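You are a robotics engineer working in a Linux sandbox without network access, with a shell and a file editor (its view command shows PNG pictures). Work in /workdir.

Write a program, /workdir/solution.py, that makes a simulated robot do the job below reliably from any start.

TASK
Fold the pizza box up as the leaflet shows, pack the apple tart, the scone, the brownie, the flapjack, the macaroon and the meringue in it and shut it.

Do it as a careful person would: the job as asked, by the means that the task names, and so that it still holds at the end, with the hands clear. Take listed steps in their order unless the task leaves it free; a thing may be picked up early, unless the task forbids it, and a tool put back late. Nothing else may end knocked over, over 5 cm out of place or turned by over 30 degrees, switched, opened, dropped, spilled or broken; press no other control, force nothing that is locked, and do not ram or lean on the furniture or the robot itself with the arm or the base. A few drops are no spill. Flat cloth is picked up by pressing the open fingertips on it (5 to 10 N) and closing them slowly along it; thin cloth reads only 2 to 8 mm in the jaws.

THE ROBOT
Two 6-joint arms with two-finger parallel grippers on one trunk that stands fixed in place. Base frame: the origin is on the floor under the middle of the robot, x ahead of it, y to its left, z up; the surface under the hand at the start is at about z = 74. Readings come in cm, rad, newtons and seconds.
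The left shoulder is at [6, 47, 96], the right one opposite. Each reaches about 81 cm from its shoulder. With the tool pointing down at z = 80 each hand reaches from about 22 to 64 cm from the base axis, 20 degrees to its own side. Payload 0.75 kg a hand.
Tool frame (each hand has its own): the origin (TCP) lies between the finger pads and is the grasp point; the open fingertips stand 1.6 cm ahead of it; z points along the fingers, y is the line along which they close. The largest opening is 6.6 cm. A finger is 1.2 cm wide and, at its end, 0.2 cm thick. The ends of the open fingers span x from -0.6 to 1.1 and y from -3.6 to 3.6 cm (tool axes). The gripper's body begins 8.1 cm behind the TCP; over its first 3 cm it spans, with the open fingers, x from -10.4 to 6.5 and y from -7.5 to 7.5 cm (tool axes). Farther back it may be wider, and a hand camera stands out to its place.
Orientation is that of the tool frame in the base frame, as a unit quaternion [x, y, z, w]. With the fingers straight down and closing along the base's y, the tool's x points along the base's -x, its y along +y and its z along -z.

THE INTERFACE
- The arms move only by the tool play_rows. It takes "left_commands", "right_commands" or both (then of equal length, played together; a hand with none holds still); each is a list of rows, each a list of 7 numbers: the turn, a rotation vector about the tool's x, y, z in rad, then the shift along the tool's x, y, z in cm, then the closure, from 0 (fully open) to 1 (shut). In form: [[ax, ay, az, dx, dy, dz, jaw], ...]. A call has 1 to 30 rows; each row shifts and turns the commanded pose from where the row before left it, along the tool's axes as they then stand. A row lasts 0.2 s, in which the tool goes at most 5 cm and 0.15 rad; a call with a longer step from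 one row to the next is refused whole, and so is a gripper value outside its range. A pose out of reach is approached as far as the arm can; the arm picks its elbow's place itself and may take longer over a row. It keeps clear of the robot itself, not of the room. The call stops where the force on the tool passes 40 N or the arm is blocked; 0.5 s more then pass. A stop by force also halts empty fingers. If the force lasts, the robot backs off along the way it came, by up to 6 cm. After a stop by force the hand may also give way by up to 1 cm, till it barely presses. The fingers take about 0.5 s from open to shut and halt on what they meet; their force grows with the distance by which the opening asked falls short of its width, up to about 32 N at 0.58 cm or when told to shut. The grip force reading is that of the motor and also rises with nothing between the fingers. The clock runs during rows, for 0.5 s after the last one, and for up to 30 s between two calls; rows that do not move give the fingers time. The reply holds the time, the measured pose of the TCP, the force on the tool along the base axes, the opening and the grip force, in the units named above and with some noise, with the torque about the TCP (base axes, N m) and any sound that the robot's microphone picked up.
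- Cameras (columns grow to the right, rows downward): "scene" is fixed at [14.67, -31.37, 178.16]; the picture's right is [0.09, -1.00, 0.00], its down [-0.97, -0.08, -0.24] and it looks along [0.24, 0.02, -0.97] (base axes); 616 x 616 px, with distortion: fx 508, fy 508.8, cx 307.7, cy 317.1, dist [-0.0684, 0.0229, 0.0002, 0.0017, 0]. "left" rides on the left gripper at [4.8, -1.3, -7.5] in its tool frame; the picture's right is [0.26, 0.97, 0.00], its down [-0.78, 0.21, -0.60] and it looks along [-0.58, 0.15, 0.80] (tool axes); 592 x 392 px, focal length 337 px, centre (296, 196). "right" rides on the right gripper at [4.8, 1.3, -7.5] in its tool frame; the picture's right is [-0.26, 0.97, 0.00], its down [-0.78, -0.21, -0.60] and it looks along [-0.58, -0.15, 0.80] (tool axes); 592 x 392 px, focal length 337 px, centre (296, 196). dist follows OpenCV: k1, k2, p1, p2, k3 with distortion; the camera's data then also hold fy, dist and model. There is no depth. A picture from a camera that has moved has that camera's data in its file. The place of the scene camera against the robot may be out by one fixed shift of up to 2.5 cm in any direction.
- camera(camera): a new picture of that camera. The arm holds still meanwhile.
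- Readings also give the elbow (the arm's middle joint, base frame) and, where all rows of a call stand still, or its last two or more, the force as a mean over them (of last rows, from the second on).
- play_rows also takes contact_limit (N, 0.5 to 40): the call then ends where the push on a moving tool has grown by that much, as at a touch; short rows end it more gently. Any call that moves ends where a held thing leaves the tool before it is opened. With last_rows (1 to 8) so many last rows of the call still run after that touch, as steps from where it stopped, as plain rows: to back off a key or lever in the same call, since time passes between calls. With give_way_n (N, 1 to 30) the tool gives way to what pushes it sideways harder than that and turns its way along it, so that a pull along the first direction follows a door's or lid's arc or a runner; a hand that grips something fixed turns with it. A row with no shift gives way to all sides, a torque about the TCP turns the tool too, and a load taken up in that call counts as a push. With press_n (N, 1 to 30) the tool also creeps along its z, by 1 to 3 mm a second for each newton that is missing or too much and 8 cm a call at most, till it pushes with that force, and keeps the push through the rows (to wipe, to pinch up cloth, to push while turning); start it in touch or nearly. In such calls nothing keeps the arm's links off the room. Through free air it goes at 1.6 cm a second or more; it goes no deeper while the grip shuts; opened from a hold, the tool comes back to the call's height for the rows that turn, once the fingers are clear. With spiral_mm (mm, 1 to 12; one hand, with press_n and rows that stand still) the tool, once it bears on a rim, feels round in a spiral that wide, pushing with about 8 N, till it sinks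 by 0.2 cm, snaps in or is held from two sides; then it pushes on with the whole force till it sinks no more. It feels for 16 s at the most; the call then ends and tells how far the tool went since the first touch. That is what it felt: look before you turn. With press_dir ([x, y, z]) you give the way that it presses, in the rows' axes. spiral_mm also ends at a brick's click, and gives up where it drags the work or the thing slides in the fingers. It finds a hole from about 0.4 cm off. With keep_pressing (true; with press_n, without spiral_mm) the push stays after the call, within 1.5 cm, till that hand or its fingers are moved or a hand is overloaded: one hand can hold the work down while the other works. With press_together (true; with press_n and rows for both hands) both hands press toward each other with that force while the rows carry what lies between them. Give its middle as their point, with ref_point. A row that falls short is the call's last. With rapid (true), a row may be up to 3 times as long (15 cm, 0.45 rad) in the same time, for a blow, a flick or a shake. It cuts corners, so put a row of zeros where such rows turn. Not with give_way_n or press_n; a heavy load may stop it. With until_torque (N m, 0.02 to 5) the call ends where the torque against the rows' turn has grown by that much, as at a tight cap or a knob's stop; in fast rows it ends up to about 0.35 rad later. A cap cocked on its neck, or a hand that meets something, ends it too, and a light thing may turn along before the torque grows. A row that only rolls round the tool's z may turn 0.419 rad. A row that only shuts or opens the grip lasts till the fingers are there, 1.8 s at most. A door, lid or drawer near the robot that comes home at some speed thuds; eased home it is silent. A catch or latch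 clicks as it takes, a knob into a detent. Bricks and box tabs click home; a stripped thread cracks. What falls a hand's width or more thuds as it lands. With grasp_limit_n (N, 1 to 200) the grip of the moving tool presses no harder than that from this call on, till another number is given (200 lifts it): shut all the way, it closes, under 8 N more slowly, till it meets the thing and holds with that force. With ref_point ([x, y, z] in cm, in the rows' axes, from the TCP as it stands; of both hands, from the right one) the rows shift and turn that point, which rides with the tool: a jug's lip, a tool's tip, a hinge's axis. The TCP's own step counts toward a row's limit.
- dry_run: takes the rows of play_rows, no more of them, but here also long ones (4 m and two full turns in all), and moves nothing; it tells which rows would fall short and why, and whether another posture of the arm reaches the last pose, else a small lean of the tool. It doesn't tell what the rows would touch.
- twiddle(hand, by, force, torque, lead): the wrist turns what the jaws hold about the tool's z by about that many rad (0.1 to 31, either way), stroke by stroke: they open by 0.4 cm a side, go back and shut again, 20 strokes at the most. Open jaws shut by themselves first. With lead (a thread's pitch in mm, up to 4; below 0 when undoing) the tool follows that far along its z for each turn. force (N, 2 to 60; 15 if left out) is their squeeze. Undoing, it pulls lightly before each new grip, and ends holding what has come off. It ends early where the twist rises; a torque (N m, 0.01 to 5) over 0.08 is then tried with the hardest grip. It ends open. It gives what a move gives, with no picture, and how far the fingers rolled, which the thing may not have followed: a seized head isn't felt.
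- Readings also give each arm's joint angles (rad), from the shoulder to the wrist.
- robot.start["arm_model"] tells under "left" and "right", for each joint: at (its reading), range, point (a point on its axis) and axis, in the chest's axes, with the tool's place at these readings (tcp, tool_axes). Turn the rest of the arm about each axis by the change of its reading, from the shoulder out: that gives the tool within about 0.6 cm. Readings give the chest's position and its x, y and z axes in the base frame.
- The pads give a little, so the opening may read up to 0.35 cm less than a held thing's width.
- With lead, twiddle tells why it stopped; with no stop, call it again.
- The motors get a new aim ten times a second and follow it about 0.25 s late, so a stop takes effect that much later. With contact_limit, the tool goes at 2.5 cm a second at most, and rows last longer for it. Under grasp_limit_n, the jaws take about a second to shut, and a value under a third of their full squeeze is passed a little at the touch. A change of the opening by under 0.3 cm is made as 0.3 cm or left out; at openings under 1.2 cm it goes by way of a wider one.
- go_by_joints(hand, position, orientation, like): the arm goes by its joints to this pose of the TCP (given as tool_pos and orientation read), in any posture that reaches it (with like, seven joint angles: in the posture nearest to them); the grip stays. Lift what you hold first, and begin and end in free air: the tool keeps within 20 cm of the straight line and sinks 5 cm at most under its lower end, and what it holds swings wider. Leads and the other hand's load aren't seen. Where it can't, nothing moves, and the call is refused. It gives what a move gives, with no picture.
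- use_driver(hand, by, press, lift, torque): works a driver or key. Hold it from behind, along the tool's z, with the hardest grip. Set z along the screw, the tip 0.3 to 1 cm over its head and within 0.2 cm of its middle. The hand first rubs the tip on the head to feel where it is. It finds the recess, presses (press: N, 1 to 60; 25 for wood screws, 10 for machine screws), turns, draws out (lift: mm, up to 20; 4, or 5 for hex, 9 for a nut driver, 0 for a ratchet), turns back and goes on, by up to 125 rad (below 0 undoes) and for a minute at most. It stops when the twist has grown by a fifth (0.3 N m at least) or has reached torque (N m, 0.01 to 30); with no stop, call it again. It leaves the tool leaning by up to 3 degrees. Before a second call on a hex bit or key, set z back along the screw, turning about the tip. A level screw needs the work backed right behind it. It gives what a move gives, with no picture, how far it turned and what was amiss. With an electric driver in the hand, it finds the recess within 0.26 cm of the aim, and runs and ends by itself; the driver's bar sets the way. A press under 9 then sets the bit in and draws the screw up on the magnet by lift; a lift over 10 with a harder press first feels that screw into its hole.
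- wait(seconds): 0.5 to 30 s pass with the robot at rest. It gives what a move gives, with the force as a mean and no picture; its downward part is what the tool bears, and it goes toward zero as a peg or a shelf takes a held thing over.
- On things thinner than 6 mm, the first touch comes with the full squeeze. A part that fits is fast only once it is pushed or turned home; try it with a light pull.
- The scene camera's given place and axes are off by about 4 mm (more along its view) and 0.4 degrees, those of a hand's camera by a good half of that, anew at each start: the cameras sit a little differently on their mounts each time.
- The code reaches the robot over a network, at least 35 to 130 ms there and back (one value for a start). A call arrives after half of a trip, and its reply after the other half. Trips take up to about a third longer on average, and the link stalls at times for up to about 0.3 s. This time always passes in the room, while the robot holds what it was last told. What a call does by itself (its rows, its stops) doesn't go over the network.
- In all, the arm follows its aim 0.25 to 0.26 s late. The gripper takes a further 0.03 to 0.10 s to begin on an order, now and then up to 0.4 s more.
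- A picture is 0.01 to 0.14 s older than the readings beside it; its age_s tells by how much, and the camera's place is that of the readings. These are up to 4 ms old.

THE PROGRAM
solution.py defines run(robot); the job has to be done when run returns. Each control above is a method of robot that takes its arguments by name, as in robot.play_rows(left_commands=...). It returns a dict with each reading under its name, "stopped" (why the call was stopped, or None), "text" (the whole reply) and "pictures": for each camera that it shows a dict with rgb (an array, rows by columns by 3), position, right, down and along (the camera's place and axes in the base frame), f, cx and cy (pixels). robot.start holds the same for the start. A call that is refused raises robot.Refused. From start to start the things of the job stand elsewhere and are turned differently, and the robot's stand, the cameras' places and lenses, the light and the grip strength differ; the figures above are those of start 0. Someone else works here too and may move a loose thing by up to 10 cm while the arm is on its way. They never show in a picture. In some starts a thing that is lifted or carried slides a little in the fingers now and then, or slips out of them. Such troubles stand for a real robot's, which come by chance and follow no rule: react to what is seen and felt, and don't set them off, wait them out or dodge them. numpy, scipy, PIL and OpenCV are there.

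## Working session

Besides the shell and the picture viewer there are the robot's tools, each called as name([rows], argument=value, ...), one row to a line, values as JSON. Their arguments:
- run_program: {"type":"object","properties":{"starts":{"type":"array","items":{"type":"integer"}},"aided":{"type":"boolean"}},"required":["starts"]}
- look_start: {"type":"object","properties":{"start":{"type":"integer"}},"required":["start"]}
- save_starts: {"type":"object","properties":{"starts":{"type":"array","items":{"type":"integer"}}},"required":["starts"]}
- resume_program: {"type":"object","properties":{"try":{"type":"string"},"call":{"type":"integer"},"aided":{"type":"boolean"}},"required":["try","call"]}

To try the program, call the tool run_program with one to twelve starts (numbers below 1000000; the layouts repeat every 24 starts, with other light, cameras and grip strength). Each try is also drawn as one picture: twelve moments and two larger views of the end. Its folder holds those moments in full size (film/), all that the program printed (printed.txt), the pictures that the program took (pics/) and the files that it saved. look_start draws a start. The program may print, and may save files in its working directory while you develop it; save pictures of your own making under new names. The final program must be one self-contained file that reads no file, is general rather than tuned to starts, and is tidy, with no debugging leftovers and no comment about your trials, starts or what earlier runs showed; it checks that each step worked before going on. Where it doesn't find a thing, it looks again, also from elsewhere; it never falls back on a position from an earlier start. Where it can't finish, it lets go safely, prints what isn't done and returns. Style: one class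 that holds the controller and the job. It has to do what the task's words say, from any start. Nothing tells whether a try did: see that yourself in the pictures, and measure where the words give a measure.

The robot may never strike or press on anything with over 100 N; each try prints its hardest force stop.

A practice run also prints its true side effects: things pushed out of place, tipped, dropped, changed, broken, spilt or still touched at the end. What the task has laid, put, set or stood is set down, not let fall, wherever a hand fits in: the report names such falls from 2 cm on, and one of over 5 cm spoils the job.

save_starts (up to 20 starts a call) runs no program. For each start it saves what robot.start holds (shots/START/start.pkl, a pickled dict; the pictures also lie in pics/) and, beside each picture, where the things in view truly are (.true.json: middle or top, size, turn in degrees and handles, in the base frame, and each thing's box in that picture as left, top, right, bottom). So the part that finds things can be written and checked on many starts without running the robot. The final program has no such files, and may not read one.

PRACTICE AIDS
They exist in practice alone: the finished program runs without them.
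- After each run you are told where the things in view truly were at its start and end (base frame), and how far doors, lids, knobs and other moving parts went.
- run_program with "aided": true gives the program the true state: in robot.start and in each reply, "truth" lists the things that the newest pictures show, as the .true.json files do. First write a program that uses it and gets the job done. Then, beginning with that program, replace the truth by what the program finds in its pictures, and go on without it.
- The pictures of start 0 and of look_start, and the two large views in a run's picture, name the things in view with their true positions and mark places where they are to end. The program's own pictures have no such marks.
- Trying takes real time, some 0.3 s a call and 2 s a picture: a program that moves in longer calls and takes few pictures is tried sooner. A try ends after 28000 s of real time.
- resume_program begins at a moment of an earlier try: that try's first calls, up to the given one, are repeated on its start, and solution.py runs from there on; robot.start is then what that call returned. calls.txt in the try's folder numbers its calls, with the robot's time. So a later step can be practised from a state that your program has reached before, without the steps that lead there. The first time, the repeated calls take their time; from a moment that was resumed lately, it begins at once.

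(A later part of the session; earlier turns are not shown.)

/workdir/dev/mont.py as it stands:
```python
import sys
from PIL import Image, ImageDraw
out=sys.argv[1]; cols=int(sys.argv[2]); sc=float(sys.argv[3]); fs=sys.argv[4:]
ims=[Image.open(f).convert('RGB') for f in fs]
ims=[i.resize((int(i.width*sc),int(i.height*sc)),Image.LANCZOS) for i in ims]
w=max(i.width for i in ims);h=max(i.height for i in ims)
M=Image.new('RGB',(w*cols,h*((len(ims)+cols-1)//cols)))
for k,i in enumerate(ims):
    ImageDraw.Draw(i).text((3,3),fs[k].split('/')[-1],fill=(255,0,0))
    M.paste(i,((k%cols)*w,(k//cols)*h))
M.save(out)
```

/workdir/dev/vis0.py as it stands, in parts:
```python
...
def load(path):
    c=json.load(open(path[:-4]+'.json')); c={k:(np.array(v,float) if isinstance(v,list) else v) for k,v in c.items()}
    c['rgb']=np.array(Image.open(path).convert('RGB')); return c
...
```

```bash
cd /workdir; for r in 012 013; do echo == $r; cat runs/${r}_start9/printed.txt | cut -c1-200 | tail -32; done; tail -45 runs/013_start9/solution.py
```

```text
== 012
8 -19.0 [8.58 0.3 ] [14.1  2.1] op 5.8 14.8 F [-9.4, -1.3, 25.5] M -0.74 ang 25.6 51.6 0 
stage 0
9   0.0 [8.55 0.31] [14.59  2.36] op 6.38 0.1 F [-5.0, -0.9, 22.9] M -0.37 ang 7.1 51.6 0 
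10   0.0 [8.55 0.32] [15.02  0.3 ] op 6.47 0.1 F [-6.8, -0.6, 19.4] M -0.45 ang 7.1 51.6 0 
11   0.0 [8.64 0.31] [14.58  0.23] op 5.94 0.1 F [-12.0, -4.4, 23.8] M -0.69 ang 7.2 51.6 0 
12   0.0 [8.63 0.34] [14.5   0.26] op 5.88 15.5 F [-10.3, -3.8, 22.7] M -0.47 ang 7.2 51.6 0 
13 -10.0 [8.59 0.32] [14.33  1.24] op 5.82 13.9 F [-11.3, -4.0, 24.3] M -0.7 ang 19.3 51.7 0 
14 -20.0 [9.23 0.3 ] [14.05  2.05] op 5.12 11.8 F [-11.6, -2.5, 24.8] M -0.46 ang 29.7 51.7 0 
15 -30.0 [9.59 0.29] [13.65  2.72] op 4.73 14.4 F [-15.3, -3.8, 28.3] M -0.34 ang 39.1 51.7 0 
16 -40.0 [9.56 0.3 ] [13.07  3.4 ] op 4.68 14.4 F [-17.6, -4.7, 29.7] M -0.2 ang 49.8 51.7 0 
stage 1
18   0.0 [9.12 0.32] [13.86  4.42] op 6.27 0.1 F [-4.8, -0.3, 20.5] M 0.07 ang 21.7 52.0 0 
19   0.0 [8.78 0.34] [15.22  0.34] op 6.44 0.1 F [-5.0, -1.0, 13.9] M -0.29 ang 21.7 52.4 0 
20   0.0 [8.92 0.31] [14.49  0.29] op 5.57 0.1 F [-13.9, -3.0, 25.1] M -0.62 ang 21.7 52.9 0 
21   0.0 [8.92 0.32] [13.6   0.24] op 4.68 12.0 F [-7.0, -1.6, 20.9] M -0.27 ang 21.5 52.9 0 
22 -10.0 [8.87 0.29] [13.43  1.05] op 4.62 14.4 F [-12.0, -2.4, 25.6] M -0.48 ang 32.5 53.0 0 
23 -20.0 [8.89 0.3 ] [13.19  1.83] op 4.56 12.3 F [-11.0, -3.7, 26.8] M -0.45 ang 43.3 53.0 0 
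24 -30.0 [9.05 0.28] [12.81  2.45] op 4.34 13.1 F [-11.7, -3.6, 26.7] M -0.39 ang 53.2 53.0 0 
25 -40.0 [9.03 0.34] [12.27  3.11] op 4.26 15.0 F [-12.7, -3.1, 26.8] M -0.28 ang 64.1 53.0 0 
stage 2
27   0.0 [8.9  0.33] [13.46  4.21] op 5.99 0.1 F [-1.2, 1.4, 19.3] M -0.01 ang 31.7 53.1 0 
28   0.0 [8.68 0.32] [15.06  0.34] op 6.38 0.0 F [-8.9, -1.6, 21.2] M -0.45 ang 31.7 53.3 0 
29   0.0 [8.96 0.31] [14.25  0.29] op 5.29 0.0 F [-14.6, -3.8, 24.9] M -0.58 ang 31.7 53.9 0 
30   0.0 [9.38 0.35] [11.2   0.29] op 1.82 8.2 F [4.3, 1.1, 11.0] M -0.35 ang 63.9 53.6 0 
31 -10.0 [9.45 0.28] [9.65 0.32] op 0.2 31.8 F [-9.5, -3.3, 21.6] M -0.35 ang 95.7 53.4 0 
33   0.0 [8.07 0.38] [11.92  1.07] op 3.92 0.3 F [-0.1, 0.7, 2.2] M -0.08 ang 53.9 54.4 0 stopped in row 1 (right hand): the force on the tool passed its limit at 45 N (the readings are from after the
34   0.0 [8.7  0.55] [15.31  0.61] op 6.61 0.0 F [3.6, 1.8, -1.1] M 0.02 ang 46.8 54.4 0 
   [35] right: box [54.4, -33.0, 74.1] 176.0 tilt 0 {'right side': 46.7}
== 013
0 start [9.55 0.27] [9.74 0.31] op 0.2 32.0 F [-10.0, -3.9, 22.0] M -0.39 ang 95.7 53.4 0 
0 held [9.53 0.31] [9.75 0.35] op 0.22 16.2 F [-7.6, -1.4, 21.5] M -0.01 ang 97.7 53.6 0 
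3 rest after 30 s [6.77 4.95] [13.31  5.19] op 6.55 0.1 F [4.4, 1.2, -1.4] M 0.16 ang 56.9 54.4 0 
3 later [6.87 5.12] [13.41  5.34] op 6.55 0.1 F [2.3, 0.1, -1.2] M 0.04 ang 56.9 54.4 0 
10 grabbed [8.77 0.3 ] [9.78 0.3 ] op 1.01 15.1 F [-12.7, -4.2, 31.6] M -0.25 ang 90.0 54.5 0 
11 25 [9.43 0.34] [9.61 0.43] op 0.2 23.8 F [-4.7, -0.8, 24.3] M -0.05 ang 114.0 54.6 0 
12 45 [9.41 0.27] [9.61 0.46] op 0.28 16.2 F [0.5, 0.2, 20.8] M -0.44 ang 128.1 54.6 0 
14 0 [9.57 0.39] [9.79 0.4 ] op 0.22 15.1 F [-2.7, -1.2, 0.5] M -0.18 ang 93.3 54.6 0 stopped in row 16 (right hand): the force on the tool passed its limit at 44 N (the readings are from after the st
17 rest after 135 [6.39 6.25] [12.97  6.35] op 6.58 0.0 F [3.0, 0.9, -2.0] M -0.09 ang 70.3 54.2 0 
   [18] right: box [54.2, -33.1, 74.1] 177.0 tilt 0 {'right side': 70.3}
    q1=math.atan2(w[1],w[0]); r=math.hypot(w[0],w[1]); D=math.hypot(r,w[2])
    if D>L1+L2-1e-6 or D<2: return None
    up=math.atan2(r,w[2])-math.acos((L1*L1+D*D-L2*L2)/(2*L1*D))
    ph=math.atan2(L1*math.cos(up)-w[2],r-L1*math.sin(up))
    q2=up-OFF; q3=ph-q2+math.pi/2
    M=(rz_(q1)@ry_(ph)).T@R@TOOLC.T
    q5=math.acos(np.clip(M[0,0],-1,1)); q4=math.atan2(M[1,0],-M[2,0]); q6=math.atan2(M[0,1],M[0,2])
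    sols=[A(m*q1,q2,q3,m*q4,q5,m*q6),A(m*q1,q2,q3,m*q4+math.pi,-q5,m*q6+math.pi)]
    if near is None: return sols[0]
    for s in sols:
        for i in (3,5): s[i]+=2*math.pi*round((near[i]-s[i])/(2*math.pi))
    return min(sols,key=lambda s:np.abs(s-near).sum())
def margin(q): return -9 if q is None else float(np.min(np.minimum(q-LIM[:,0],LIM[:,1]-q)))
def six(j): return np.delete(np.array(j,float),2)
def run(robot):
    d=Dev(robot); d.jaw['right']=1
    sign=1
    def ang(): return d.truth['pizza box right side']['now']
    def tips(t):
        c,B=d.box()
        q,Q=d.pose(); o=d.last['right_opening']; b=d.truth['pizza box']
        i,u=B.T@(q+Q@A(0,-sign*o/2,1.6)-c),B.T@(q+Q@A(0,sign*o/2,1.6)-c)
        print(f'{d.n} {t}',i[[0,2]],u[[0,2]],'op',o,d.last['right_gripper_force'],'F',d.last['right_wrist_force'],'M',d.last['right_moment'][1],'ang',ang(),b['centre'][0],b['tilt'],d.last['stopped'] or '')
    c,B=d.box(); n=B[:,0]; ax=-B[:,1]
    def P(x,z,y=0):
        c,B=d.box(); return c+B@A(x,y,z)
    def release(tag):
        shift(d,[0,0,1.2],jaw=1); shift(d,[0,0,0],jaw=0); 
        R=frame(n,0,sign); d.move(tcp(P(10,7),R,0,0),R,quiet=True); tips(tag)
    def grab():
        R=frame(n,0,sign)
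        goto(d,tcp(P(8.9,7),R,-sign,6.6),R,jaw=0)
        d.move(tcp(P(8.9,-.3),R,-sign,6.6),R,quiet=True,step=1); 
        d.move(tcp(P(9.4,-.4),R,-sign,.4),R,jaw=jaw_for(.4),quiet=True,step=.3); shift(d,[0,0,0],jaw=1); tips('grabbed')
    tips('start')
    d.note(robot.wait(seconds=30)); tips('held')
    release('rest after 30 s')
    d.note(robot.wait(seconds=20)); tips('later')
    grab()
    arc(d,P(9.65,.15),ax*math.radians(25)); tips('25')
    arc(d,P(9.65,.15),ax*math.radians(20)); tips('45')
    d.look(show=False)
    arc(d,P(9.65,.15),ax*math.radians(-45)); tips('0')
    release('rest after 135')
    d.look()
```

```bash
cd /workdir; python3 - <<'EOF'
import json,glob,numpy as np,collections
from scipy.optimize import least_squares
# hinge geometry from all truth files
T=[json.load(open(f))['things'] for f in glob.glob('shots/*/pics/*scene.true.json')]
acc=collections.defaultdict(list)
for th in T:
    d={t['name']:t for t in th}; b=d['pizza box']; c=np.array(b['centre'][:2]); a=np.radians(b['yaw'])
    R=np.array([[np.cos(a),-np.sin(a)],[np.sin(a),np.cos(a)]])
    for k,t in d.items():
        if 'pivot' in t: acc[k].append(np.r_[R.T@(np.array(t['pivot'][:2])-c),t['pivot'][2],R.T@(np.array(t['centre'][:2])-c),R.T@(np.array(t.get('handles',[t['centre']])[0][:2])-c)])
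for k,v in acc.items(): print(k,len(v),np.round(np.mean(v,0),2))
print(set(tuple(t['size']) for th in T for t in th if t['name']=='pizza box'))
EOF
python3 dev/mont.py tmp/m0.png 6 0.42 $(for i in $(seq 0 23); do ls shots/$i/pics/*scene.png; done)
```

```text
pizza box back wall 17 [-2.000e-02  1.016e+01  7.410e+01 -2.000e-02  1.265e+01 -2.000e-02
  1.265e+01]
pizza box right side 23 [ 9.640e+00 -2.000e-02  7.410e+01  1.215e+01 -2.000e-02  1.215e+01
 -2.000e-02]
pizza box right back ear 18 [12.21  9.82 74.1  12.13 12.62 11.71 14.75]
pizza box left side 17 [-9.670e+00 -0.000e+00  7.410e+01 -1.217e+01 -1.000e-02 -1.217e+01
 -1.000e-02]
pizza box left back ear 7 [-12.24   9.79  74.1  -12.15  12.63 -11.14  14.76]
pizza box front wall 24 [-1.000e-02 -1.017e+01  7.410e+01 -1.000e-02 -1.268e+01 -1.000e-02
 -1.268e+01]
pizza box right front ear 21 [ 12.21  -9.83  74.1   12.13 -12.76  11.71 -15.04]
pizza box wall top 23 [-2.000e-02 -1.517e+01  7.410e+01 -0.000e+00 -1.553e+01 -0.000e+00
 -1.553e+01]
pizza box inner wall 17 [-2.000e-02 -1.584e+01  7.410e+01 -1.000e-02 -1.831e+01 -2.000e-02
 -1.997e+01]
pizza box left front ear 11 [-12.21  -9.81  74.1  -12.15 -12.75 -11.14 -15.02]
pizza box right lid wing 1 [ 9.11 24.85 74.1  11.17 25.22 12.5  26.35]
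pizza box left lid wing 1 [ -9.37  24.77  74.1  -11.31  25.11 -12.74  26.3 ]
pizza box lid 1 [-0.09 15.23 74.1  -0.13 24.91 -0.13 24.91]
{(19.3, 20.3, 0.3)}
```

View /workdir/tmp/m0.png

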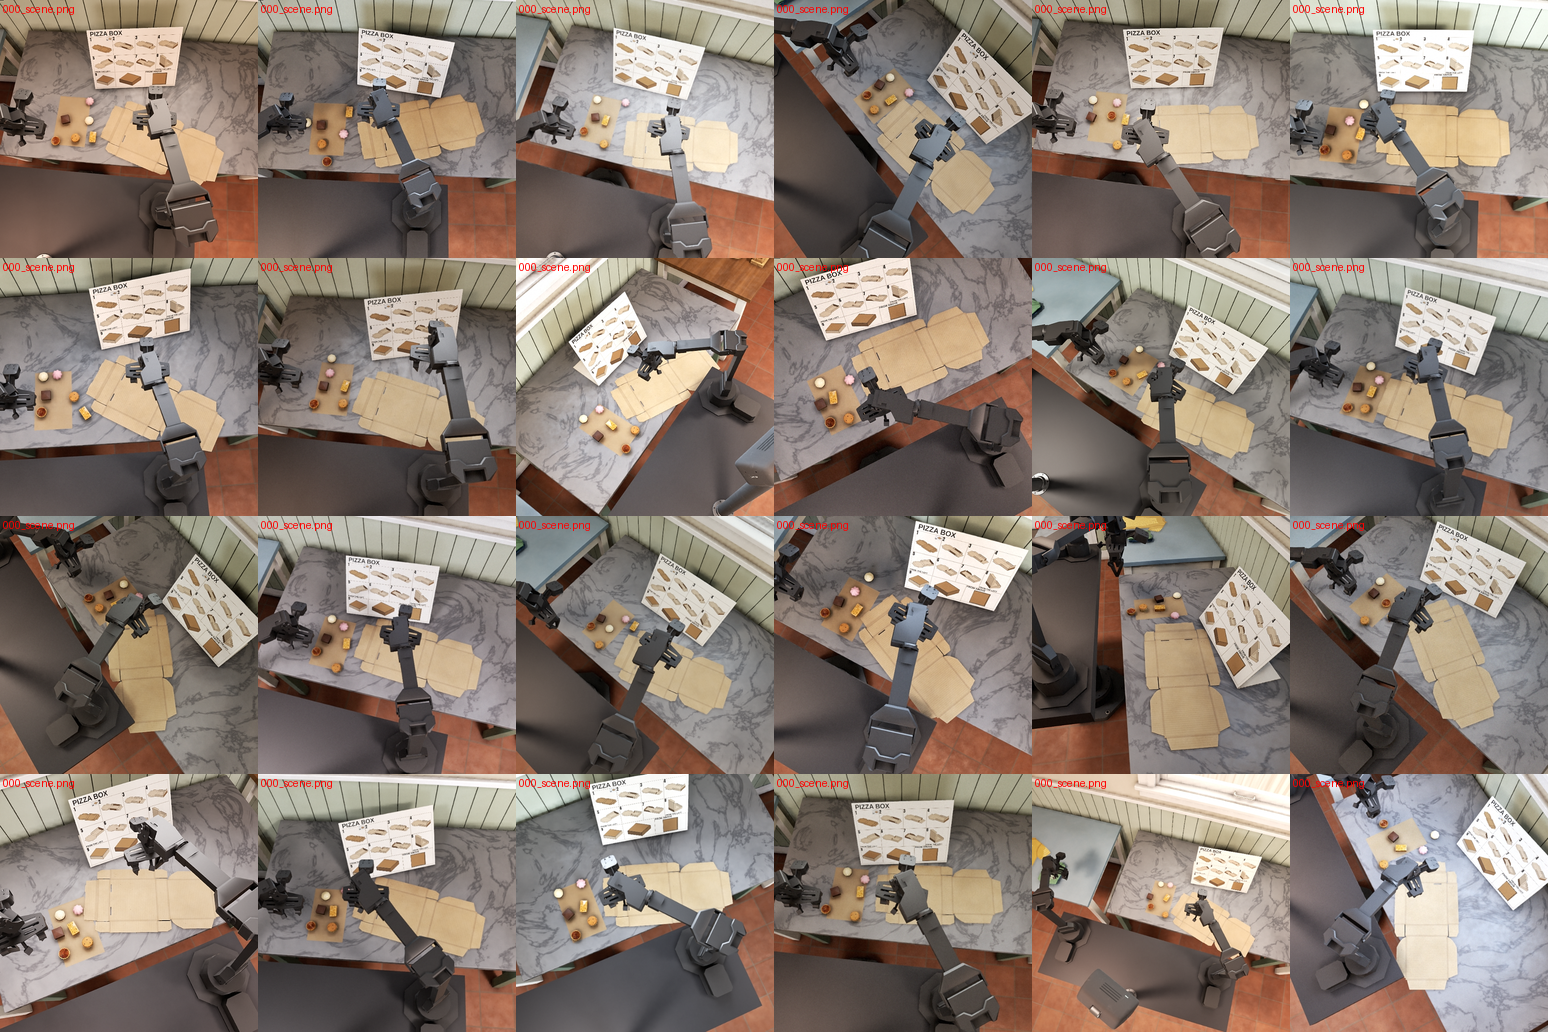

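```bash
mkdir -p /workdir/src; cd /workdir; cat > src/a_head.py <<'EOF'
"""Folds a pizza box from its flat blank, packs six pastries in it and shuts it."""
import math

import cv2
import numpy as np
from scipy import ndimage
from scipy.spatial.transform import Rotation

TABLE = 74.0
CARD = 0.3
OPEN = 6.6              # widest opening of the jaws
TIP = 1.6               # the fingertips stand this far ahead of the TCP
X, Y, UP = np.eye(3)
DOWN = np.diag([-1.0, 1.0, -1.0])

UPPER_ARM, FOREARM, HAND, ELBOW_OFFSET = 30.594, 30.0, 19.97, 0.1974
JOINT_RANGE = np.array([[-3.054, 3.054], [-1.815, 1.222], [0.035, 3.107],
                        [-3.054, 3.054], [-1.833, 2.199], [-3.054, 3.054]])
JOINT_LAG = np.array([1.5, 11.0, 7.0, 3.0, 3.0, 3.5]) * 1e-3    # rad by which friction holds each joint back
FLANGE = np.array([[0.0, 0, 1], [0, 1, 0], [-1, 0, 0]])


def vec(*values):
    return np.array(values, float)


def unit(v):
    return v / np.linalg.norm(v)


def sind(degrees):
    return math.sin(math.radians(degrees))


def cosd(degrees):
    return math.cos(math.radians(degrees))


def spin(rotation_vector):
    return cv2.Rodrigues(np.asarray(rotation_vector, float))[0]


def turn(axis, degrees):
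    return spin(axis * math.radians(degrees))


def rotvec(matrix):
    return Rotation.from_matrix(matrix).as_rotvec()


def wrap(degrees, period=360):
    return (degrees + period / 2) % period - period / 2


def heading(v):
    return math.degrees(math.atan2(v[1], v[0]))


def mirror(hand):
    return 1 if hand == "right" else -1


def shoulder(hand):
    return vec(6, -47 * mirror(hand), 96)


def forward_kinematics(q, hand):
    m, pitch = mirror(hand), q[1] + q[2] - math.pi / 2
    waist = spin(UP * m * q[0])
    wrist = shoulder(hand) + waist @ vec(UPPER_ARM * math.sin(q[1] + ELBOW_OFFSET) + FOREARM * math.cos(pitch), 0,
                                         UPPER_ARM * math.cos(q[1] + ELBOW_OFFSET) - FOREARM * math.sin(pitch))
    axes = waist @ spin(Y * pitch) @ spin(X * m * q[3]) @ spin(Y * q[4]) @ spin(X * m * q[5]) @ FLANGE
    return wrist + HAND * axes[:, 2], axes


def inverse_kinematics(place, axes, hand, near=None):
    """Joint angles for a tool pose, nearest to `near`; None where the wrist is out of reach."""
    m, wrist = mirror(hand), place - HAND * axes[:, 2] - shoulder(hand)
    waist, radius, span = math.atan2(wrist[1], wrist[0]), math.hypot(*wrist[:2]), np.linalg.norm(wrist)
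    if not 2 < span < UPPER_ARM + FOREARM - 1e-3:
        return None
    lean = math.atan2(radius, wrist[2]) - math.acos((UPPER_ARM ** 2 + span ** 2 - FOREARM ** 2) / (2 * UPPER_ARM * span))
    pitch = math.atan2(UPPER_ARM * math.cos(lean) - wrist[2], radius - UPPER_ARM * math.sin(lean))
    rest = (spin(UP * waist) @ spin(Y * pitch)).T @ axes @ FLANGE.T
    q = vec(m * waist, lean - ELBOW_OFFSET, pitch - lean + ELBOW_OFFSET + math.pi / 2,
            m * math.atan2(rest[1, 0], -rest[2, 0]), math.acos(np.clip(rest[0, 0], -1, 1)),
            m * math.atan2(rest[0, 1], rest[0, 2]))
    if near is None:
        return q
    postures = [q, q * vec(1, 1, 1, 1, -1, 1) + vec(0, 0, 0, math.pi, 0, math.pi)]
    for posture in postures:
        posture[[3, 5]] += 2 * math.pi * np.round((near - posture)[[3, 5]] / (2 * math.pi))
    return min(postures, key=lambda posture: np.abs(posture - near).sum())


def joint_margin(q):
    return -1.0 if q is None else float(np.minimum(q - JOINT_RANGE[:, 0], JOINT_RANGE[:, 1] - q).min())


def gravity_sag(q):
    """How far the shoulder and the elbow come to rest below their command."""
    pitch = q[1] + q[2] - math.pi / 2
    from_elbow = FOREARM * math.cos(pitch) + 10 * math.cos(pitch + q[4])
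    return vec(0, 4.5e-4 * (UPPER_ARM * math.sin(q[1] + ELBOW_OFFSET) + from_elbow), 2e-4 * from_elbow, 0, 0, 0)


class Unfinished(Exception):
    """A step of the job could not be done."""


class PizzaBoxJob:
EOF
cat > src/b_ctrl.py <<'EOF'

    # ---------------------------------------------------------------- the arms

    def start_arms(self):
        self.reading = self.robot.start
        self.closure = {"left": 0.0, "right": 0.0}
        self.drag = {hand: np.zeros(6) for hand in self.closure}     # which way each joint last moved
        self.goal, self.command = {}, {}
        for hand in self.closure:
            self.rebase(hand)

    def pose(self, hand="right"):
        return (np.array(self.reading[hand + "_tool_pos"], float),
                Rotation.from_quat(self.reading[hand + "_orientation"]).as_matrix())

    def joints(self, hand="right"):
        return np.delete(np.array(self.reading[hand + "_joint angles"], float), 2)

    def opening(self, hand="right"):
        return self.reading[hand + "_opening"]

    def command_for(self, q, hand):
        """The pose to command so that the soft joints come to rest at q."""
        return forward_kinematics(q - gravity_sag(q) + JOINT_LAG * self.drag[hand], hand)

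    def rebase(self, hand):
        """Takes a free hand's measured pose as the start of its next move."""
        self.goal[hand] = self.pose(hand)
        q = inverse_kinematics(*self.goal[hand], hand, self.joints(hand))
        self.command[hand] = self.command_for(self.joints(hand) if q is None else q, hand)

    def move(self, *poses, hand="right", step=3.0, swing=6.5, loaded=False, **options):
        """Goes through poses (place, axes, opening or None) by at most step cm and swing degrees a row.

        A loaded hand goes on from where it was told to be, a free one from where it is.
        Returns whether it got through without a stop."""
        if not loaded:
            self.rebase(hand)
        (place, axes), sent, closure = self.goal[hand], self.command[hand], self.closure[hand]
        q, rows, states = self.joints(hand), [], []
        last = inverse_kinematics(place, axes, hand, q)
        q = q if last is None else last
        for to_place, to_axes, opening in poses:
            to_closure = closure if opening is None else float(np.clip(1 - opening / OPEN, 0, 1))
            twist = rotvec(axes.T @ to_axes)
            count = max(1, math.ceil(max(np.linalg.norm(to_place - place) / step,
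                                         math.degrees(np.linalg.norm(twist)) / swing) - 1e-6))
            for part in np.arange(1, count + 1) / count:
                wanted = place + (to_place - place) * part, axes @ spin(twist * part)
                new_q = inverse_kinematics(*wanted, hand, q)
                if new_q is None:
                    raise Unfinished("a place is out of the arm's reach")
                self.drag[hand] = np.clip(self.drag[hand] + (new_q - q) / 0.003, -1, 1)
                q, aim = new_q, self.command_for(new_q, hand)
                row = [*rotvec(sent[1].T @ aim[1]), *(sent[1].T @ (aim[0] - sent[0])),
                       closure + (to_closure - closure) * part]
                rows.append(row)
                states.append((wanted, aim, row[6], self.drag[hand]))
                sent = aim
            place, axes, closure = to_place, to_axes, to_closure
        for first in range(0, len(rows), 30):
            batch = [[float(v) for v in row] for row in rows[first:first + 30]]
            self.reading = self.robot.play_rows(**{hand + "_commands": batch}, **options)
            self.goal[hand], self.command[hand], self.closure[hand], self.drag[hand] = states[first + len(batch) - 1]
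            if self.reading["stopped"] or "out of reach" in self.reading["text"]:
                self.goal[hand] = self.command[hand] = self.pose(hand)
                self.closure[hand] = float(np.clip(1 - self.opening(hand) / OPEN, 0, 1))
                return False
        return True

    def settle(self, place, axes, hand="right", opening=None, within=0.15, **options):
        """Goes to a pose in free air and corrects what the joints fall short by."""
        for _ in range(3):
            self.move((place, axes, opening), hand=hand, **options)
            now, now_axes = self.pose(hand)
            tips = now + TIP * now_axes[:, 2] - place - TIP * axes[:, 2]
            if np.linalg.norm(tips) < within and np.linalg.norm(rotvec(now_axes.T @ axes)) < 0.015:
                return

    def shift(self, by, hand="right", opening=None, **options):
        place, axes = self.goal[hand] if options.get("loaded") else self.pose(hand)
        return self.move((place + by, axes, opening), hand=hand, **options)

    def grip(self, opening, hand="right", **options):
        return self.move((*self.goal[hand], opening), hand=hand, loaded=True, **options)

    def pause(self, seconds):
        self.reading = self.robot.wait(seconds=seconds)

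    def travel(self, place, axes, hand="right", opening=None, floor=9.0):
        """Goes to a pose through the air, by the joints, with the TCP at least floor cm over the table."""
        now, now_axes = self.pose(hand)
        start, end = (vec(*p[:2], max(p[2], TABLE + floor)) for p in (now, place))
        first = inverse_kinematics(start, now_axes, hand, self.joints(hand))
        last = inverse_kinematics(end, axes, hand)
        if first is None or last is None:
            raise Unfinished("a place is out of the arm's reach")
        poses = [(start, now_axes, None)] if start[2] > now[2] + 0.1 else []
        count = math.ceil(max(np.abs(last - first).max() / 0.11, np.linalg.norm(end - start) / 3.5, 1))
        for part in np.arange(1, count + 1) / count:
            on_way, way_axes = forward_kinematics(first + (last - first) * part, hand)
            on_way[2] = max(on_way[2], TABLE + floor)
            poses.append((on_way, way_axes, opening))
        return self.move(*poses, *([(place, axes, opening)] if end[2] > place[2] else []), hand=hand, step=4.0, swing=7.5)
EOF
cat > src/dev.py <<'EOF'


# ======================================================= development harness
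import pickle, base64, time
np.set_printoptions(precision=2, suppress=True, linewidth=220)
class Spy:
    def __init__(s, robot, n):
        s.r=robot; s.start=robot.start; s.Refused=robot.Refused; s.n=n; s.truth={}; s.fresh=[]; s.note(robot.start)
    def note(s, r):
        if r.get('truth'):
            s.fresh=[t['name'] for t in r['truth']]
            for t in r['truth']: s.truth[t['name']]=t
        return r
    def __getattr__(s, k):
        def f(**kw):
            r=getattr(s.r,k)(**kw); s.n+=1
            if r.get('stopped'): print(f'  [{s.n}] STOP', r['stopped'][:150])
            for l in r['text'].split('\n'):
                if 'out of reach' in l or 'sound' in l or 'hear' in l or 'click' in l or 'thud' in l: print(f'  [{s.n}] !!', l[:200])
            return s.note(r)
        return f
SHORT={'right side':'Rs','left side':'Ls','front wall':'Fw','wall top':'Wt','inner wall':'Iw','right front ear':'Rfe','left front ear':'Lfe','right back ear':'Rbe','left back ear':'Lbe','back wall':'Bw','lid':'Lid','right lid wing':'Rw','left lid wing':'Lw','lid flap':'Fl'}
class Dev(PizzaBoxJob):
    def true_box(s):
        T=s.robot.truth; b=T['pizza box']; c=vec(*b['centre'][:2],TABLE); yaw=b['yaw']
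        P={'right side':(9.65,0),'left side':(-9.65,0),'front wall':(0,-10.17),'back wall':(0,10.16)}
        pr=[(vec(*P[k],0),vec(*T['pizza box '+k]['pivot'][:2],TABLE)) for k in P if 'pizza box '+k in s.robot.fresh]+[(vec(0,0,0),c)]
        if len(pr)>2:
            a=np.array([p[0] for p in pr]); w=np.array([p[1] for p in pr]); a0,w0=a.mean(0),w.mean(0); a=a-a0; w=w-w0
            yaw=math.degrees(math.atan2((a[:,0]*w[:,1]-a[:,1]*w[:,0]).sum(),(a[:,:2]*w[:,:2]).sum())); c=w0-turn(UP,yaw)@a0
        return c,yaw
    def true_angles(s): return {k[10:]:t['now'] for k,t in s.robot.truth.items() if 'now' in t}
    def tell(s,tag='',hand='right',origin=None):
        p,R=s.pose(hand); o=s.opening(hand); txt=''
        if s.robot.truth:
            c,yaw=s.true_box(); B=turn(UP,yaw); b=s.robot.truth['pizza box']
            tips=[B.T@(p+R@vec(0,k*o/2,TIP)-c)-(0 if origin is None else origin) for k in (-1,1)]
            txt=f"tips {tips[0]}{tips[1]} box {c[0]:.1f},{c[1]:.1f},{yaw%360:.1f}"+(f" z{b['centre'][2]} t{b['tilt']}" if b['tilt'] or b['centre'][2]>74.2 else '')+' '+' '.join(f"{SHORT[k]}{'' if 'pizza box '+k in s.robot.fresh else '?'}={v:.0f}" for k,v in s.true_angles().items() if abs(v)>1.5)
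        r=s.reading
        print(f"{s.robot.n} {tag}: op {o:.2f}/{r[hand+'_gripper_force']:.0f} F {np.round(r[hand+'_wrist_force']).astype(int)} M {np.array(r[hand+'_moment'])} {txt}")
    def mark(s,name):
        s.pause(0.5)
        st={k:v for k,v in s.__dict__.items() if k not in ('robot','reading') and not k.startswith('_')}
        pickle.dump((s.robot.n,st,s.robot.truth),open(f'mark_{name}.pkl','wb')); print(f'== mark {name} at call {s.robot.n}, t={s.reading["time"]}')
def make(robot):
    if STATE is None: return Dev(Spy(robot,0))
    n,st,truth=pickle.loads(base64.b64decode(STATE)); spy=Spy(robot,n); spy.truth={**truth,**spy.truth}
    d=Dev(spy); d.__dict__.update(st); return d
EOF
cat > build.py <<'EOF'
"""build.py experiment.py [run_dir mark]"""
import sys,glob,base64,pickle
src=''.join(open(f).read() for f in sorted(glob.glob('/workdir/src/[a-z]_*.py')))
if sys.argv[1]=='final':
    src+=open('/workdir/src/run.py').read()
else:
    st=None
    if len(sys.argv)>2:
        raw=open(glob.glob(f'/workdir/runs/{sys.argv[2]}*/mark_{sys.argv[3]}.pkl')[0],'rb').read(); st=base64.b64encode(raw).decode()
        print('resume call',pickle.loads(raw)[0])
    src+=open('/workdir/src/dev.py').read()+f'STATE={st!r}\n'+open(sys.argv[1]).read()
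open('/workdir/solution.py','w').write(src); compile(src,'solution.py','exec')
EOF
cat > src/c_job.py <<'EOF'

    def __init__(self, robot):
        self.robot = robot
        self.start_arms()
EOF
cat > tmp/e.py <<'EOF'
def run(robot):
    d=make(robot)
    d.travel(vec(30,-5,100),turn(UP,40)@DOWN,floor=20) if False else None
    d.travel(vec(22,-78,104),turn(UP,-60)@DOWN)
    d.robot.camera(camera='scene'); print(d.robot.fresh)
    d.robot.camera(camera='right'); print(d.robot.fresh)
    d.robot.camera(camera='scene'); d.pause(.5); print(d.robot.fresh)
    rng=np.random.default_rng(0)
    for i in range(8):
        p=vec(rng.uniform(30,55),rng.uniform(-70,-25),82); R=turn(UP,rng.uniform(-90,90))@DOWN; es=[]
        d.travel(p,R); es.append(d.pose()[0]-p)
        d.move((p,R,None)); es.append(d.pose()[0]-p)
        d.move((p,R,None)); es.append(d.pose()[0]-p)
        p=p-3*UP; d.move((p,R,None),step=1); es.append(d.pose()[0]-p)
        print(*es,np.degrees(rotvec(d.pose()[1]@R.T)))
    # drag
    for k in range(3):
        c,yaw=d.true_box(); print('box',c,yaw); B=turn(UP,yaw); at=vec(0,5,0)
        dy=wrap(180-yaw); R=turn(UP,-dy/2)@DOWN; p=c+B@at+UP*(TIP+CARD)
        d.travel(p+UP*1.5,R,opening=OPEN); d.settle(p+UP*.8,R)
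        d.move((p-UP*.6,R,None),step=.5); d.tell('pressed')
        q=vec(42,-44,TABLE)+turn(UP,180)@at+UP*(TIP+CARD)
        d.move((q-UP*.6,turn(UP,dy)@R,None),step=1,swing=2,loaded=True); d.tell('dragged')
        d.shift(UP*3,loaded=True,step=1); d.tell('off')
EOF
python3 build.py tmp/e.py
```

```text
(no output)
```

run_program(starts=[0], aided=true)

```text
start 0: the program crashed; ended at 10 s after 10 calls; force stops 0; side effects: none; picture: runs/016_start0/film.png
truly, at the start (base frame, cm): pizza box middle [38.3, -37.9, 74.1], turned 162.0 degrees; apple tart middle [32.2, 6.3, 74.9], turned -103.0 degrees; pizza box inside top [38.3, -38.0, 74.3], turned 162.0 degrees; scone middle [34.4, -3.4, 75.2], turned -33.0 degrees; brownie middle [43.6, 3.1, 75.0], turned -72.0 degrees; flapjack middle [35.6, -11.9, 74.9], turned 0.0 degrees; macaroon middle [44.0, -8.9, 75.2], turned -82.0 degrees; meringue middle [54.5, -7.8, 75.2], turned -95.0 degrees; pizza box right side middle [26.8, -34.0, 74.1], turned to 0.0 degrees (shut 90.0, open 0.0); pizza box back wall middle [34.3, -49.9, 74.1], turned to -0.0 degrees (shut 90.0, open 0.0); pizza box left side middle [49.9, -41.7, 74.1], turned to 0.0 degrees (shut 90.0, open 0.0); pizza box front wall middle [42.3, -25.8, 74.1], turned to -0.0 degrees (shut 90.0, open 0.0); pizza box right back ear middle [22.8, -46.0, 74.1], turned to 0.0 degrees (shut 90.0, open 0.0); pizza box wall top middle [43.2, -23.1, 74.1], turned to -0.0 degrees (shut 90.0, open 0.0); pizza box right front ear middle [30.8, -22.0, 74.1], turned to -0.0 degrees (shut 90.0, open 0.0); pizza box left back ear middle [45.9, -53.7, 74.1], turned to 0.0 degrees (shut 90.0, open 0.0)
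truly, at the end (base frame, cm): pizza box middle [38.3, -37.9, 74.1], turned 162.0 degrees; apple tart middle [32.2, 6.3, 74.9], turned -103.0 degrees; pizza box inside top [38.3, -38.0, 74.3], turned 162.0 degrees; scone middle [34.4, -3.4, 75.2], turned -33.0 degrees; brownie middle [43.6, 3.1, 75.0], turned -72.0 degrees; flapjack middle [35.6, -11.9, 74.9], turned 0.0 degrees; macaroon middle [44.0, -8.9, 75.2], turned -82.0 degrees; meringue middle [54.5, -7.8, 75.2], turned -95.0 degrees; pizza box left back ear middle [45.9, -53.7, 74.1], turned to 0.0 degrees (shut 90.0, open 0.0); pizza box left lid wing middle [41.0, -65.3, 74.1], turned to 0.0 degrees (shut 90.0, open 0.0); pizza box back wall middle [34.3, -49.9, 74.1], turned to -0.0 degrees (shut 90.0, open 0.0); pizza box lid middle [30.5, -61.4, 74.1], turned to 0.0 degrees (shut 90.0, open 0.0); pizza box left side middle [49.9, -41.7, 74.1], turned to 0.0 degrees (shut 90.0, open 0.0); pizza box lid flap middle [26.8, -72.5, 74.1], turned to 0.0 degrees (shut 90.0, open 0.0); pizza box right back ear middle [22.8, -46.0, 74.1], turned to 0.0 degrees (shut 90.0, open 0.0); pizza box right lid wing middle [19.8, -58.3, 74.1], turned to 0.0 degrees (shut 90.0, open 0.0)
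truly, parts that move: pizza box right side turns from 90 (shut) to 0 (open) degrees: 0 at the start, 0 to 0 on the way, 0 at the end; pizza box back wall turns from 90 (shut) to 0 (open) degrees: -0 at the start, -0 to -0 on the way, -0 at the end; pizza box left side turns from 90 (shut) to 0 (open) degrees: 0 at the start, 0 to 0 on the way, 0 at the end; pizza box front wall turns from 90 (shut) to 0 (open) degrees: -0 at the start, -0 to -0 on the way, -0 at the end; pizza box right back ear turns from 90 (shut) to 0 (open) degrees: 0 at the start, 0 to 0 on the way, 0 at the end; pizza box wall top turns from 90 (shut) to 0 (open) degrees: -0 at the start, -0 to -0 on the way, -0 at the end; pizza box right front ear turns from 90 (shut) to 0 (open) degrees: -0 at the start, -0 to -0 on the way, -0 at the end; pizza box left back ear turns from 90 (shut) to 0 (open) degrees: 0 at the start, 0 to 0 on the way, 0 at the end
['pizza box', 'apple tart', 'pizza box inside', 'scone', 'brownie', 'flapjack', 'macaroon', 'meringue', 'pizza box lid flap', 'pizza box lid', 'pizza box right lid wing', 'pizza box left lid wing', 'pizza box right front ear', 'pizza box back wall', 'pizza box inner wall', 'pizza box right back ear']
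['pizza box', 'apple tart', 'pizza box inside', 'scone', 'brownie', 'flapjack', 'macaroon', 'meringue', 'pizza box lid flap', 'pizza box lid', 'pizza box right lid wing', 'pizza box left lid wing', 'pizza box right front ear', 'pizza box back wall', 'pizza box inner wall', 'pizza box right back ear']
['pizza box', 'apple tart', 'pizza box inside', 'scone', 'brownie', 'flapjack', 'macaroon', 'meringue', 'pizza box lid flap', 'pizza box lid', 'pizza box right lid wing', 'pizza box left lid wing', 'pizza box right front ear', 'pizza box back wall', 'pizza box inner wall', 'pizza box right back ear']
[ 0.15 -0.04  0.12] [-0.01 -0.03 -0.08] [-0.06  0.01 -0.09] [0.1  0.02 0.16] [0.32 0.02 0.17]
Traceback (most recent call last):
  File "solution.py", line 279, in run
    d.travel(p,R); es.append(d.pose()[0]-p)
    ~~~~~~~~^^^^^
  File "solution.py", line 215, in travel
    return self.move(*poses, *([(place, axes, opening)] if end[2] > place[2] else []), hand=hand, step=4.0, swing=7.5)
           ~~~~~~~~~^^^^^^^^^^^^^^^^^^^^^^^^^^^^^^^^^^^^^^^^^^^^^^^^^^^^^^^^^^^^^^^^^^^^^^^^^^^^^^^^^^^^^^^^^^^^^^^^^^
  File "solution.py", line 174, in move
    self.reading = self.robot.play_rows(**{hand + "_commands": batch}, **options)
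                   ~~~~~~~~~~~~~~~~~~~~^^^^^^^^^^^^^^^^^^^^^^^^^^^^^^^^^^^^^^^^^^
  File "solution.py", line 235, in f
    r=getattr(s.r,k)(**kw); s.n+=1
Refused: row 1 steps farther than a row can; nothing moved
```

```bash
cd /workdir; python3 - <<'EOF'
s=open('src/b_ctrl.py').read()
old=s[s.index("                row = [*rotvec(sent[1].T @ aim[1])"):s.index("            place, axes, closure = to_place")]
new='''                jaw = closure + (to_closure - closure) * part
                roll, way = rotvec(sent[1].T @ aim[1]), aim[0] - sent[0]
                pieces = math.ceil(max(np.linalg.norm(roll) / 0.148, np.linalg.norm(way) / 4.9, 1))
                for piece in range(pieces):
                    sent_axes = sent[1] @ spin(roll * piece / pieces)
                    rows.append([*(roll / pieces), *(sent_axes.T @ way / pieces), jaw])
                    states.append((wanted, (sent[0] + way * (piece + 1) / pieces, sent_axes @ spin(roll / pieces)),
                                   jaw, self.drag[hand]))
                sent = aim
'''
open('src/b_ctrl.py','w').write(s.replace(old,new))
EOF
python3 build.py tmp/e.py
```

```text
(no output)
```

run_program(starts=[0], aided=true)

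```text
start 0: the program ran to its end; ended at 91 s after 56 calls; force stops 0; side effects: none; picture: runs/017_start0/film.png
truly, at the start (base frame, cm): pizza box middle [38.3, -37.9, 74.1], turned 162.0 degrees; apple tart middle [32.2, 6.3, 74.9], turned -103.0 degrees; pizza box inside top [38.3, -38.0, 74.3], turned 162.0 degrees; scone middle [34.4, -3.4, 75.2], turned -33.0 degrees; brownie middle [43.6, 3.1, 75.0], turned -72.0 degrees; flapjack middle [35.6, -11.9, 74.9], turned 0.0 degrees; macaroon middle [44.0, -8.9, 75.2], turned -82.0 degrees; meringue middle [54.5, -7.8, 75.2], turned -95.0 degrees; pizza box right side middle [26.8, -34.0, 74.1], turned to 0.0 degrees (shut 90.0, open 0.0); pizza box back wall middle [34.3, -49.9, 74.1], turned to -0.0 degrees (shut 90.0, open 0.0); pizza box left side middle [49.9, -41.7, 74.1], turned to 0.0 degrees (shut 90.0, open 0.0); pizza box front wall middle [42.3, -25.8, 74.1], turned to -0.0 degrees (shut 90.0, open 0.0); pizza box right back ear middle [22.8, -46.0, 74.1], turned to 0.0 degrees (shut 90.0, open 0.0); pizza box wall top middle [43.2, -23.1, 74.1], turned to -0.0 degrees (shut 90.0, open 0.0); pizza box right front ear middle [30.8, -22.0, 74.1], turned to -0.0 degrees (shut 90.0, open 0.0); pizza box left back ear middle [45.9, -53.7, 74.1], turned to 0.0 degrees (shut 90.0, open 0.0)
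truly, at the end (base frame, cm): pizza box middle [43.4, -43.3, 74.1], turned 163.0 degrees; apple tart middle [32.2, 6.3, 74.9], turned -103.0 degrees; pizza box inside top [43.4, -43.5, 74.3], turned 163.0 degrees; scone middle [34.4, -3.4, 75.2], turned -33.0 degrees; brownie middle [43.6, 3.1, 75.0], turned -72.0 degrees; flapjack middle [35.6, -11.9, 74.9], turned 0.0 degrees; macaroon middle [44.0, -8.9, 75.2], turned -82.0 degrees; meringue middle [54.5, -7.8, 75.2], turned -95.0 degrees; pizza box back wall middle [39.8, -55.5, 74.1], turned to 0.0 degrees (shut 90.0, open 0.0); pizza box left side middle [55.1, -46.8, 74.2], turned to 0.0 degrees (shut 90.0, open 0.0); pizza box right side middle [31.8, -39.8, 74.2], turned to 0.1 degrees (shut 90.0, open 0.0); pizza box left back ear middle [51.5, -58.9, 74.2], turned to 0.0 degrees (shut 90.0, open 0.0); pizza box right back ear middle [28.2, -51.9, 74.2], turned to 0.0 degrees (shut 90.0, open 0.0); pizza box front wall middle [47.0, -31.2, 74.2], turned to 0.1 degrees (shut 90.0, open 0.0); pizza box lid middle [36.3, -67.1, 74.1], turned to -0.0 degrees (shut 90.0, open 0.0); pizza box wall top middle [47.9, -28.4, 74.2], turned to -0.0 degrees (shut 90.0, open 0.0)
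truly, parts that move: pizza box right side turns from 90 (shut) to 0 (open) degrees: 0 at the start, 0 to 0.1 on the way, 0.1 at the end; pizza box back wall turns from 90 (shut) to 0 (open) degrees: -0 at the start, -0 to -0 on the way, 0 at the end; pizza box left side turns from 90 (shut) to 0 (open) degrees: 0 at the start, 0 to 0 on the way, 0 at the end; pizza box front wall turns from 90 (shut) to 0 (open) degrees: -0 at the start, -0 to 0.1 on the way, 0.1 at the end; pizza box right back ear turns from 90 (shut) to 0 (open) degrees: 0 at the start, 0 to 0 on the way, 0 at the end; pizza box wall top turns from 90 (shut) to 0 (open) degrees: -0 at the start, -0 to -0 on the way, -0 at the end; pizza box right front ear turns from 90 (shut) to 0 (open) degrees: -0 at the start, -0 to -0 on the way, -0 at the end; pizza box left back ear turns from 90 (shut) to 0 (open) degrees: 0 at the start, 0 to 0 on the way, 0 at the end
jack', 'macaroon', 'meringue', 'pizza box lid flap', 'pizza box lid', 'pizza box right lid wing', 'pizza box left lid wing', 'pizza box right front ear', 'pizza box back wall', 'pizza box inner wall', 'pizza box right back ear']
['pizza box', 'apple tart', 'pizza box inside', 'scone', 'brownie', 'flapjack', 'macaroon', 'meringue', 'pizza box lid flap', 'pizza box lid', 'pizza box right lid wing', 'pizza box left lid wing', 'pizza box right front ear', 'pizza box back wall', 'pizza box inner wall', 'pizza box right back ear']
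[0.09 0.05 0.1 ] [-0.02 -0.09 -0.07] [-0.11 -0.06 -0.11] [0.14 0.04 0.22] [ 0.01 -0.16  0.17]
[-0.04 -0.07  0.04] [-0.06 -0.12 -0.07] [-0.07  0.01 -0.06] [0.23 0.16 0.16] [0.09 0.07 0.02]
[-0.31 -0.16 -0.07] [0.2  0.05 0.13] [0.19 0.05 0.05] [-0.17 -0.03  0.1 ] [-0.12  0.11  0.17]
[-0.18  0.1  -0.08] [-0.1   0.06 -0.06] [ 0.13  0.03 -0.02] [ 0.21 -0.13  0.3 ] [ 0.17 -0.81 -0.17]
[-0.02 -0.06 -0.02] [-0.05  0.02 -0.12] [-0.1   0.04 -0.27] [ 0.15 -0.08  0.47] [-0.31 -0.48 -0.12]
[-0.23  0.05 -0.19] [-0.11 -0.1  -0.16] [ 0.13 -0.06  0.16] [0.01 0.06 0.  ] [-0.24  0.1   0.1 ]
[0.12 0.06 0.02] [-0.04 -0.02 -0.06] [-0.08 -0.03 -0.16] [0.01 0.02 0.22] [-0.07 -0.25  0.09]
[-0.04  0.08  0.01] [-0.03 -0.05 -0.1 ] [0.02 0.02 0.12] [-0.03  0.   -0.06] [ 0.    0.   -0.14]
box [ 38.3  -37.86  74.  ] 161.65623439448274
42 pressed: op 6.55/0 F [-10  -2  28] M [0.81 0.21 0.2 ] tips [-0.65  8.32  0.24][0.54 1.88 0.28] box 38.3,-37.9,161.7 
43 dragged: op 6.47/0 F [-9  6 20] M [-0.46 -0.06 -0.25] tips [-2.46  9.16  0.24][0.41 3.36 0.28] box 43.0,-41.4,162.8 
44 off: op 6.59/0 F [ 1  0 -4] M [ 0.01 -0.11 -0.07] tips [-2.62 10.36  2.53][0.25 4.43 2.57] box 43.1,-41.6,163.1 
box [ 43.14 -41.6   74.  ] 163.1196428703372
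49 pressed: op 6.59/0 F [-7 -1 15] M [0.47 0.18 0.17] tips [-0.76  8.22  0.28][0.3  1.72 0.3 ] box 43.1,-41.6,163.1 
50 dragged: op 6.51/0 F [-7  4 11] M [-0.27 -0.09 -0.18] tips [-1.56  8.53  0.26][1.25 2.66 0.26] box 43.8,-42.5,163.3 
51 off: op 6.59/0 F [ 0 -1 -3] M [ 0.03 -0.1  -0.01] tips [-1.59  9.53  2.79][1.22 3.57 2.81] box 43.8,-42.6,163.3 
box [ 43.84 -42.64  74.  ] 163.29714493057912
54 pressed: op 6.59/0 F [-11   0  22] M [0.77 0.18 0.2 ] tips [-0.45  8.18  0.24][0.6  1.67 0.26] box 43.9,-42.6,163.3 
55 dragged: op 6.59/0 F [3 3 3] M [ 0.14  0.   -0.07] tips [-2.1   8.19  0.33][0.7  2.23 0.29] box 43.5,-43.2,163.4 
56 off: op 6.59/0 F [ 2  0 -2] M [ 0.01 -0.04 -0.05] tips [-1.49  9.02  2.55][1.31 3.06 2.55] box 43.4,-43.3,163.4
```

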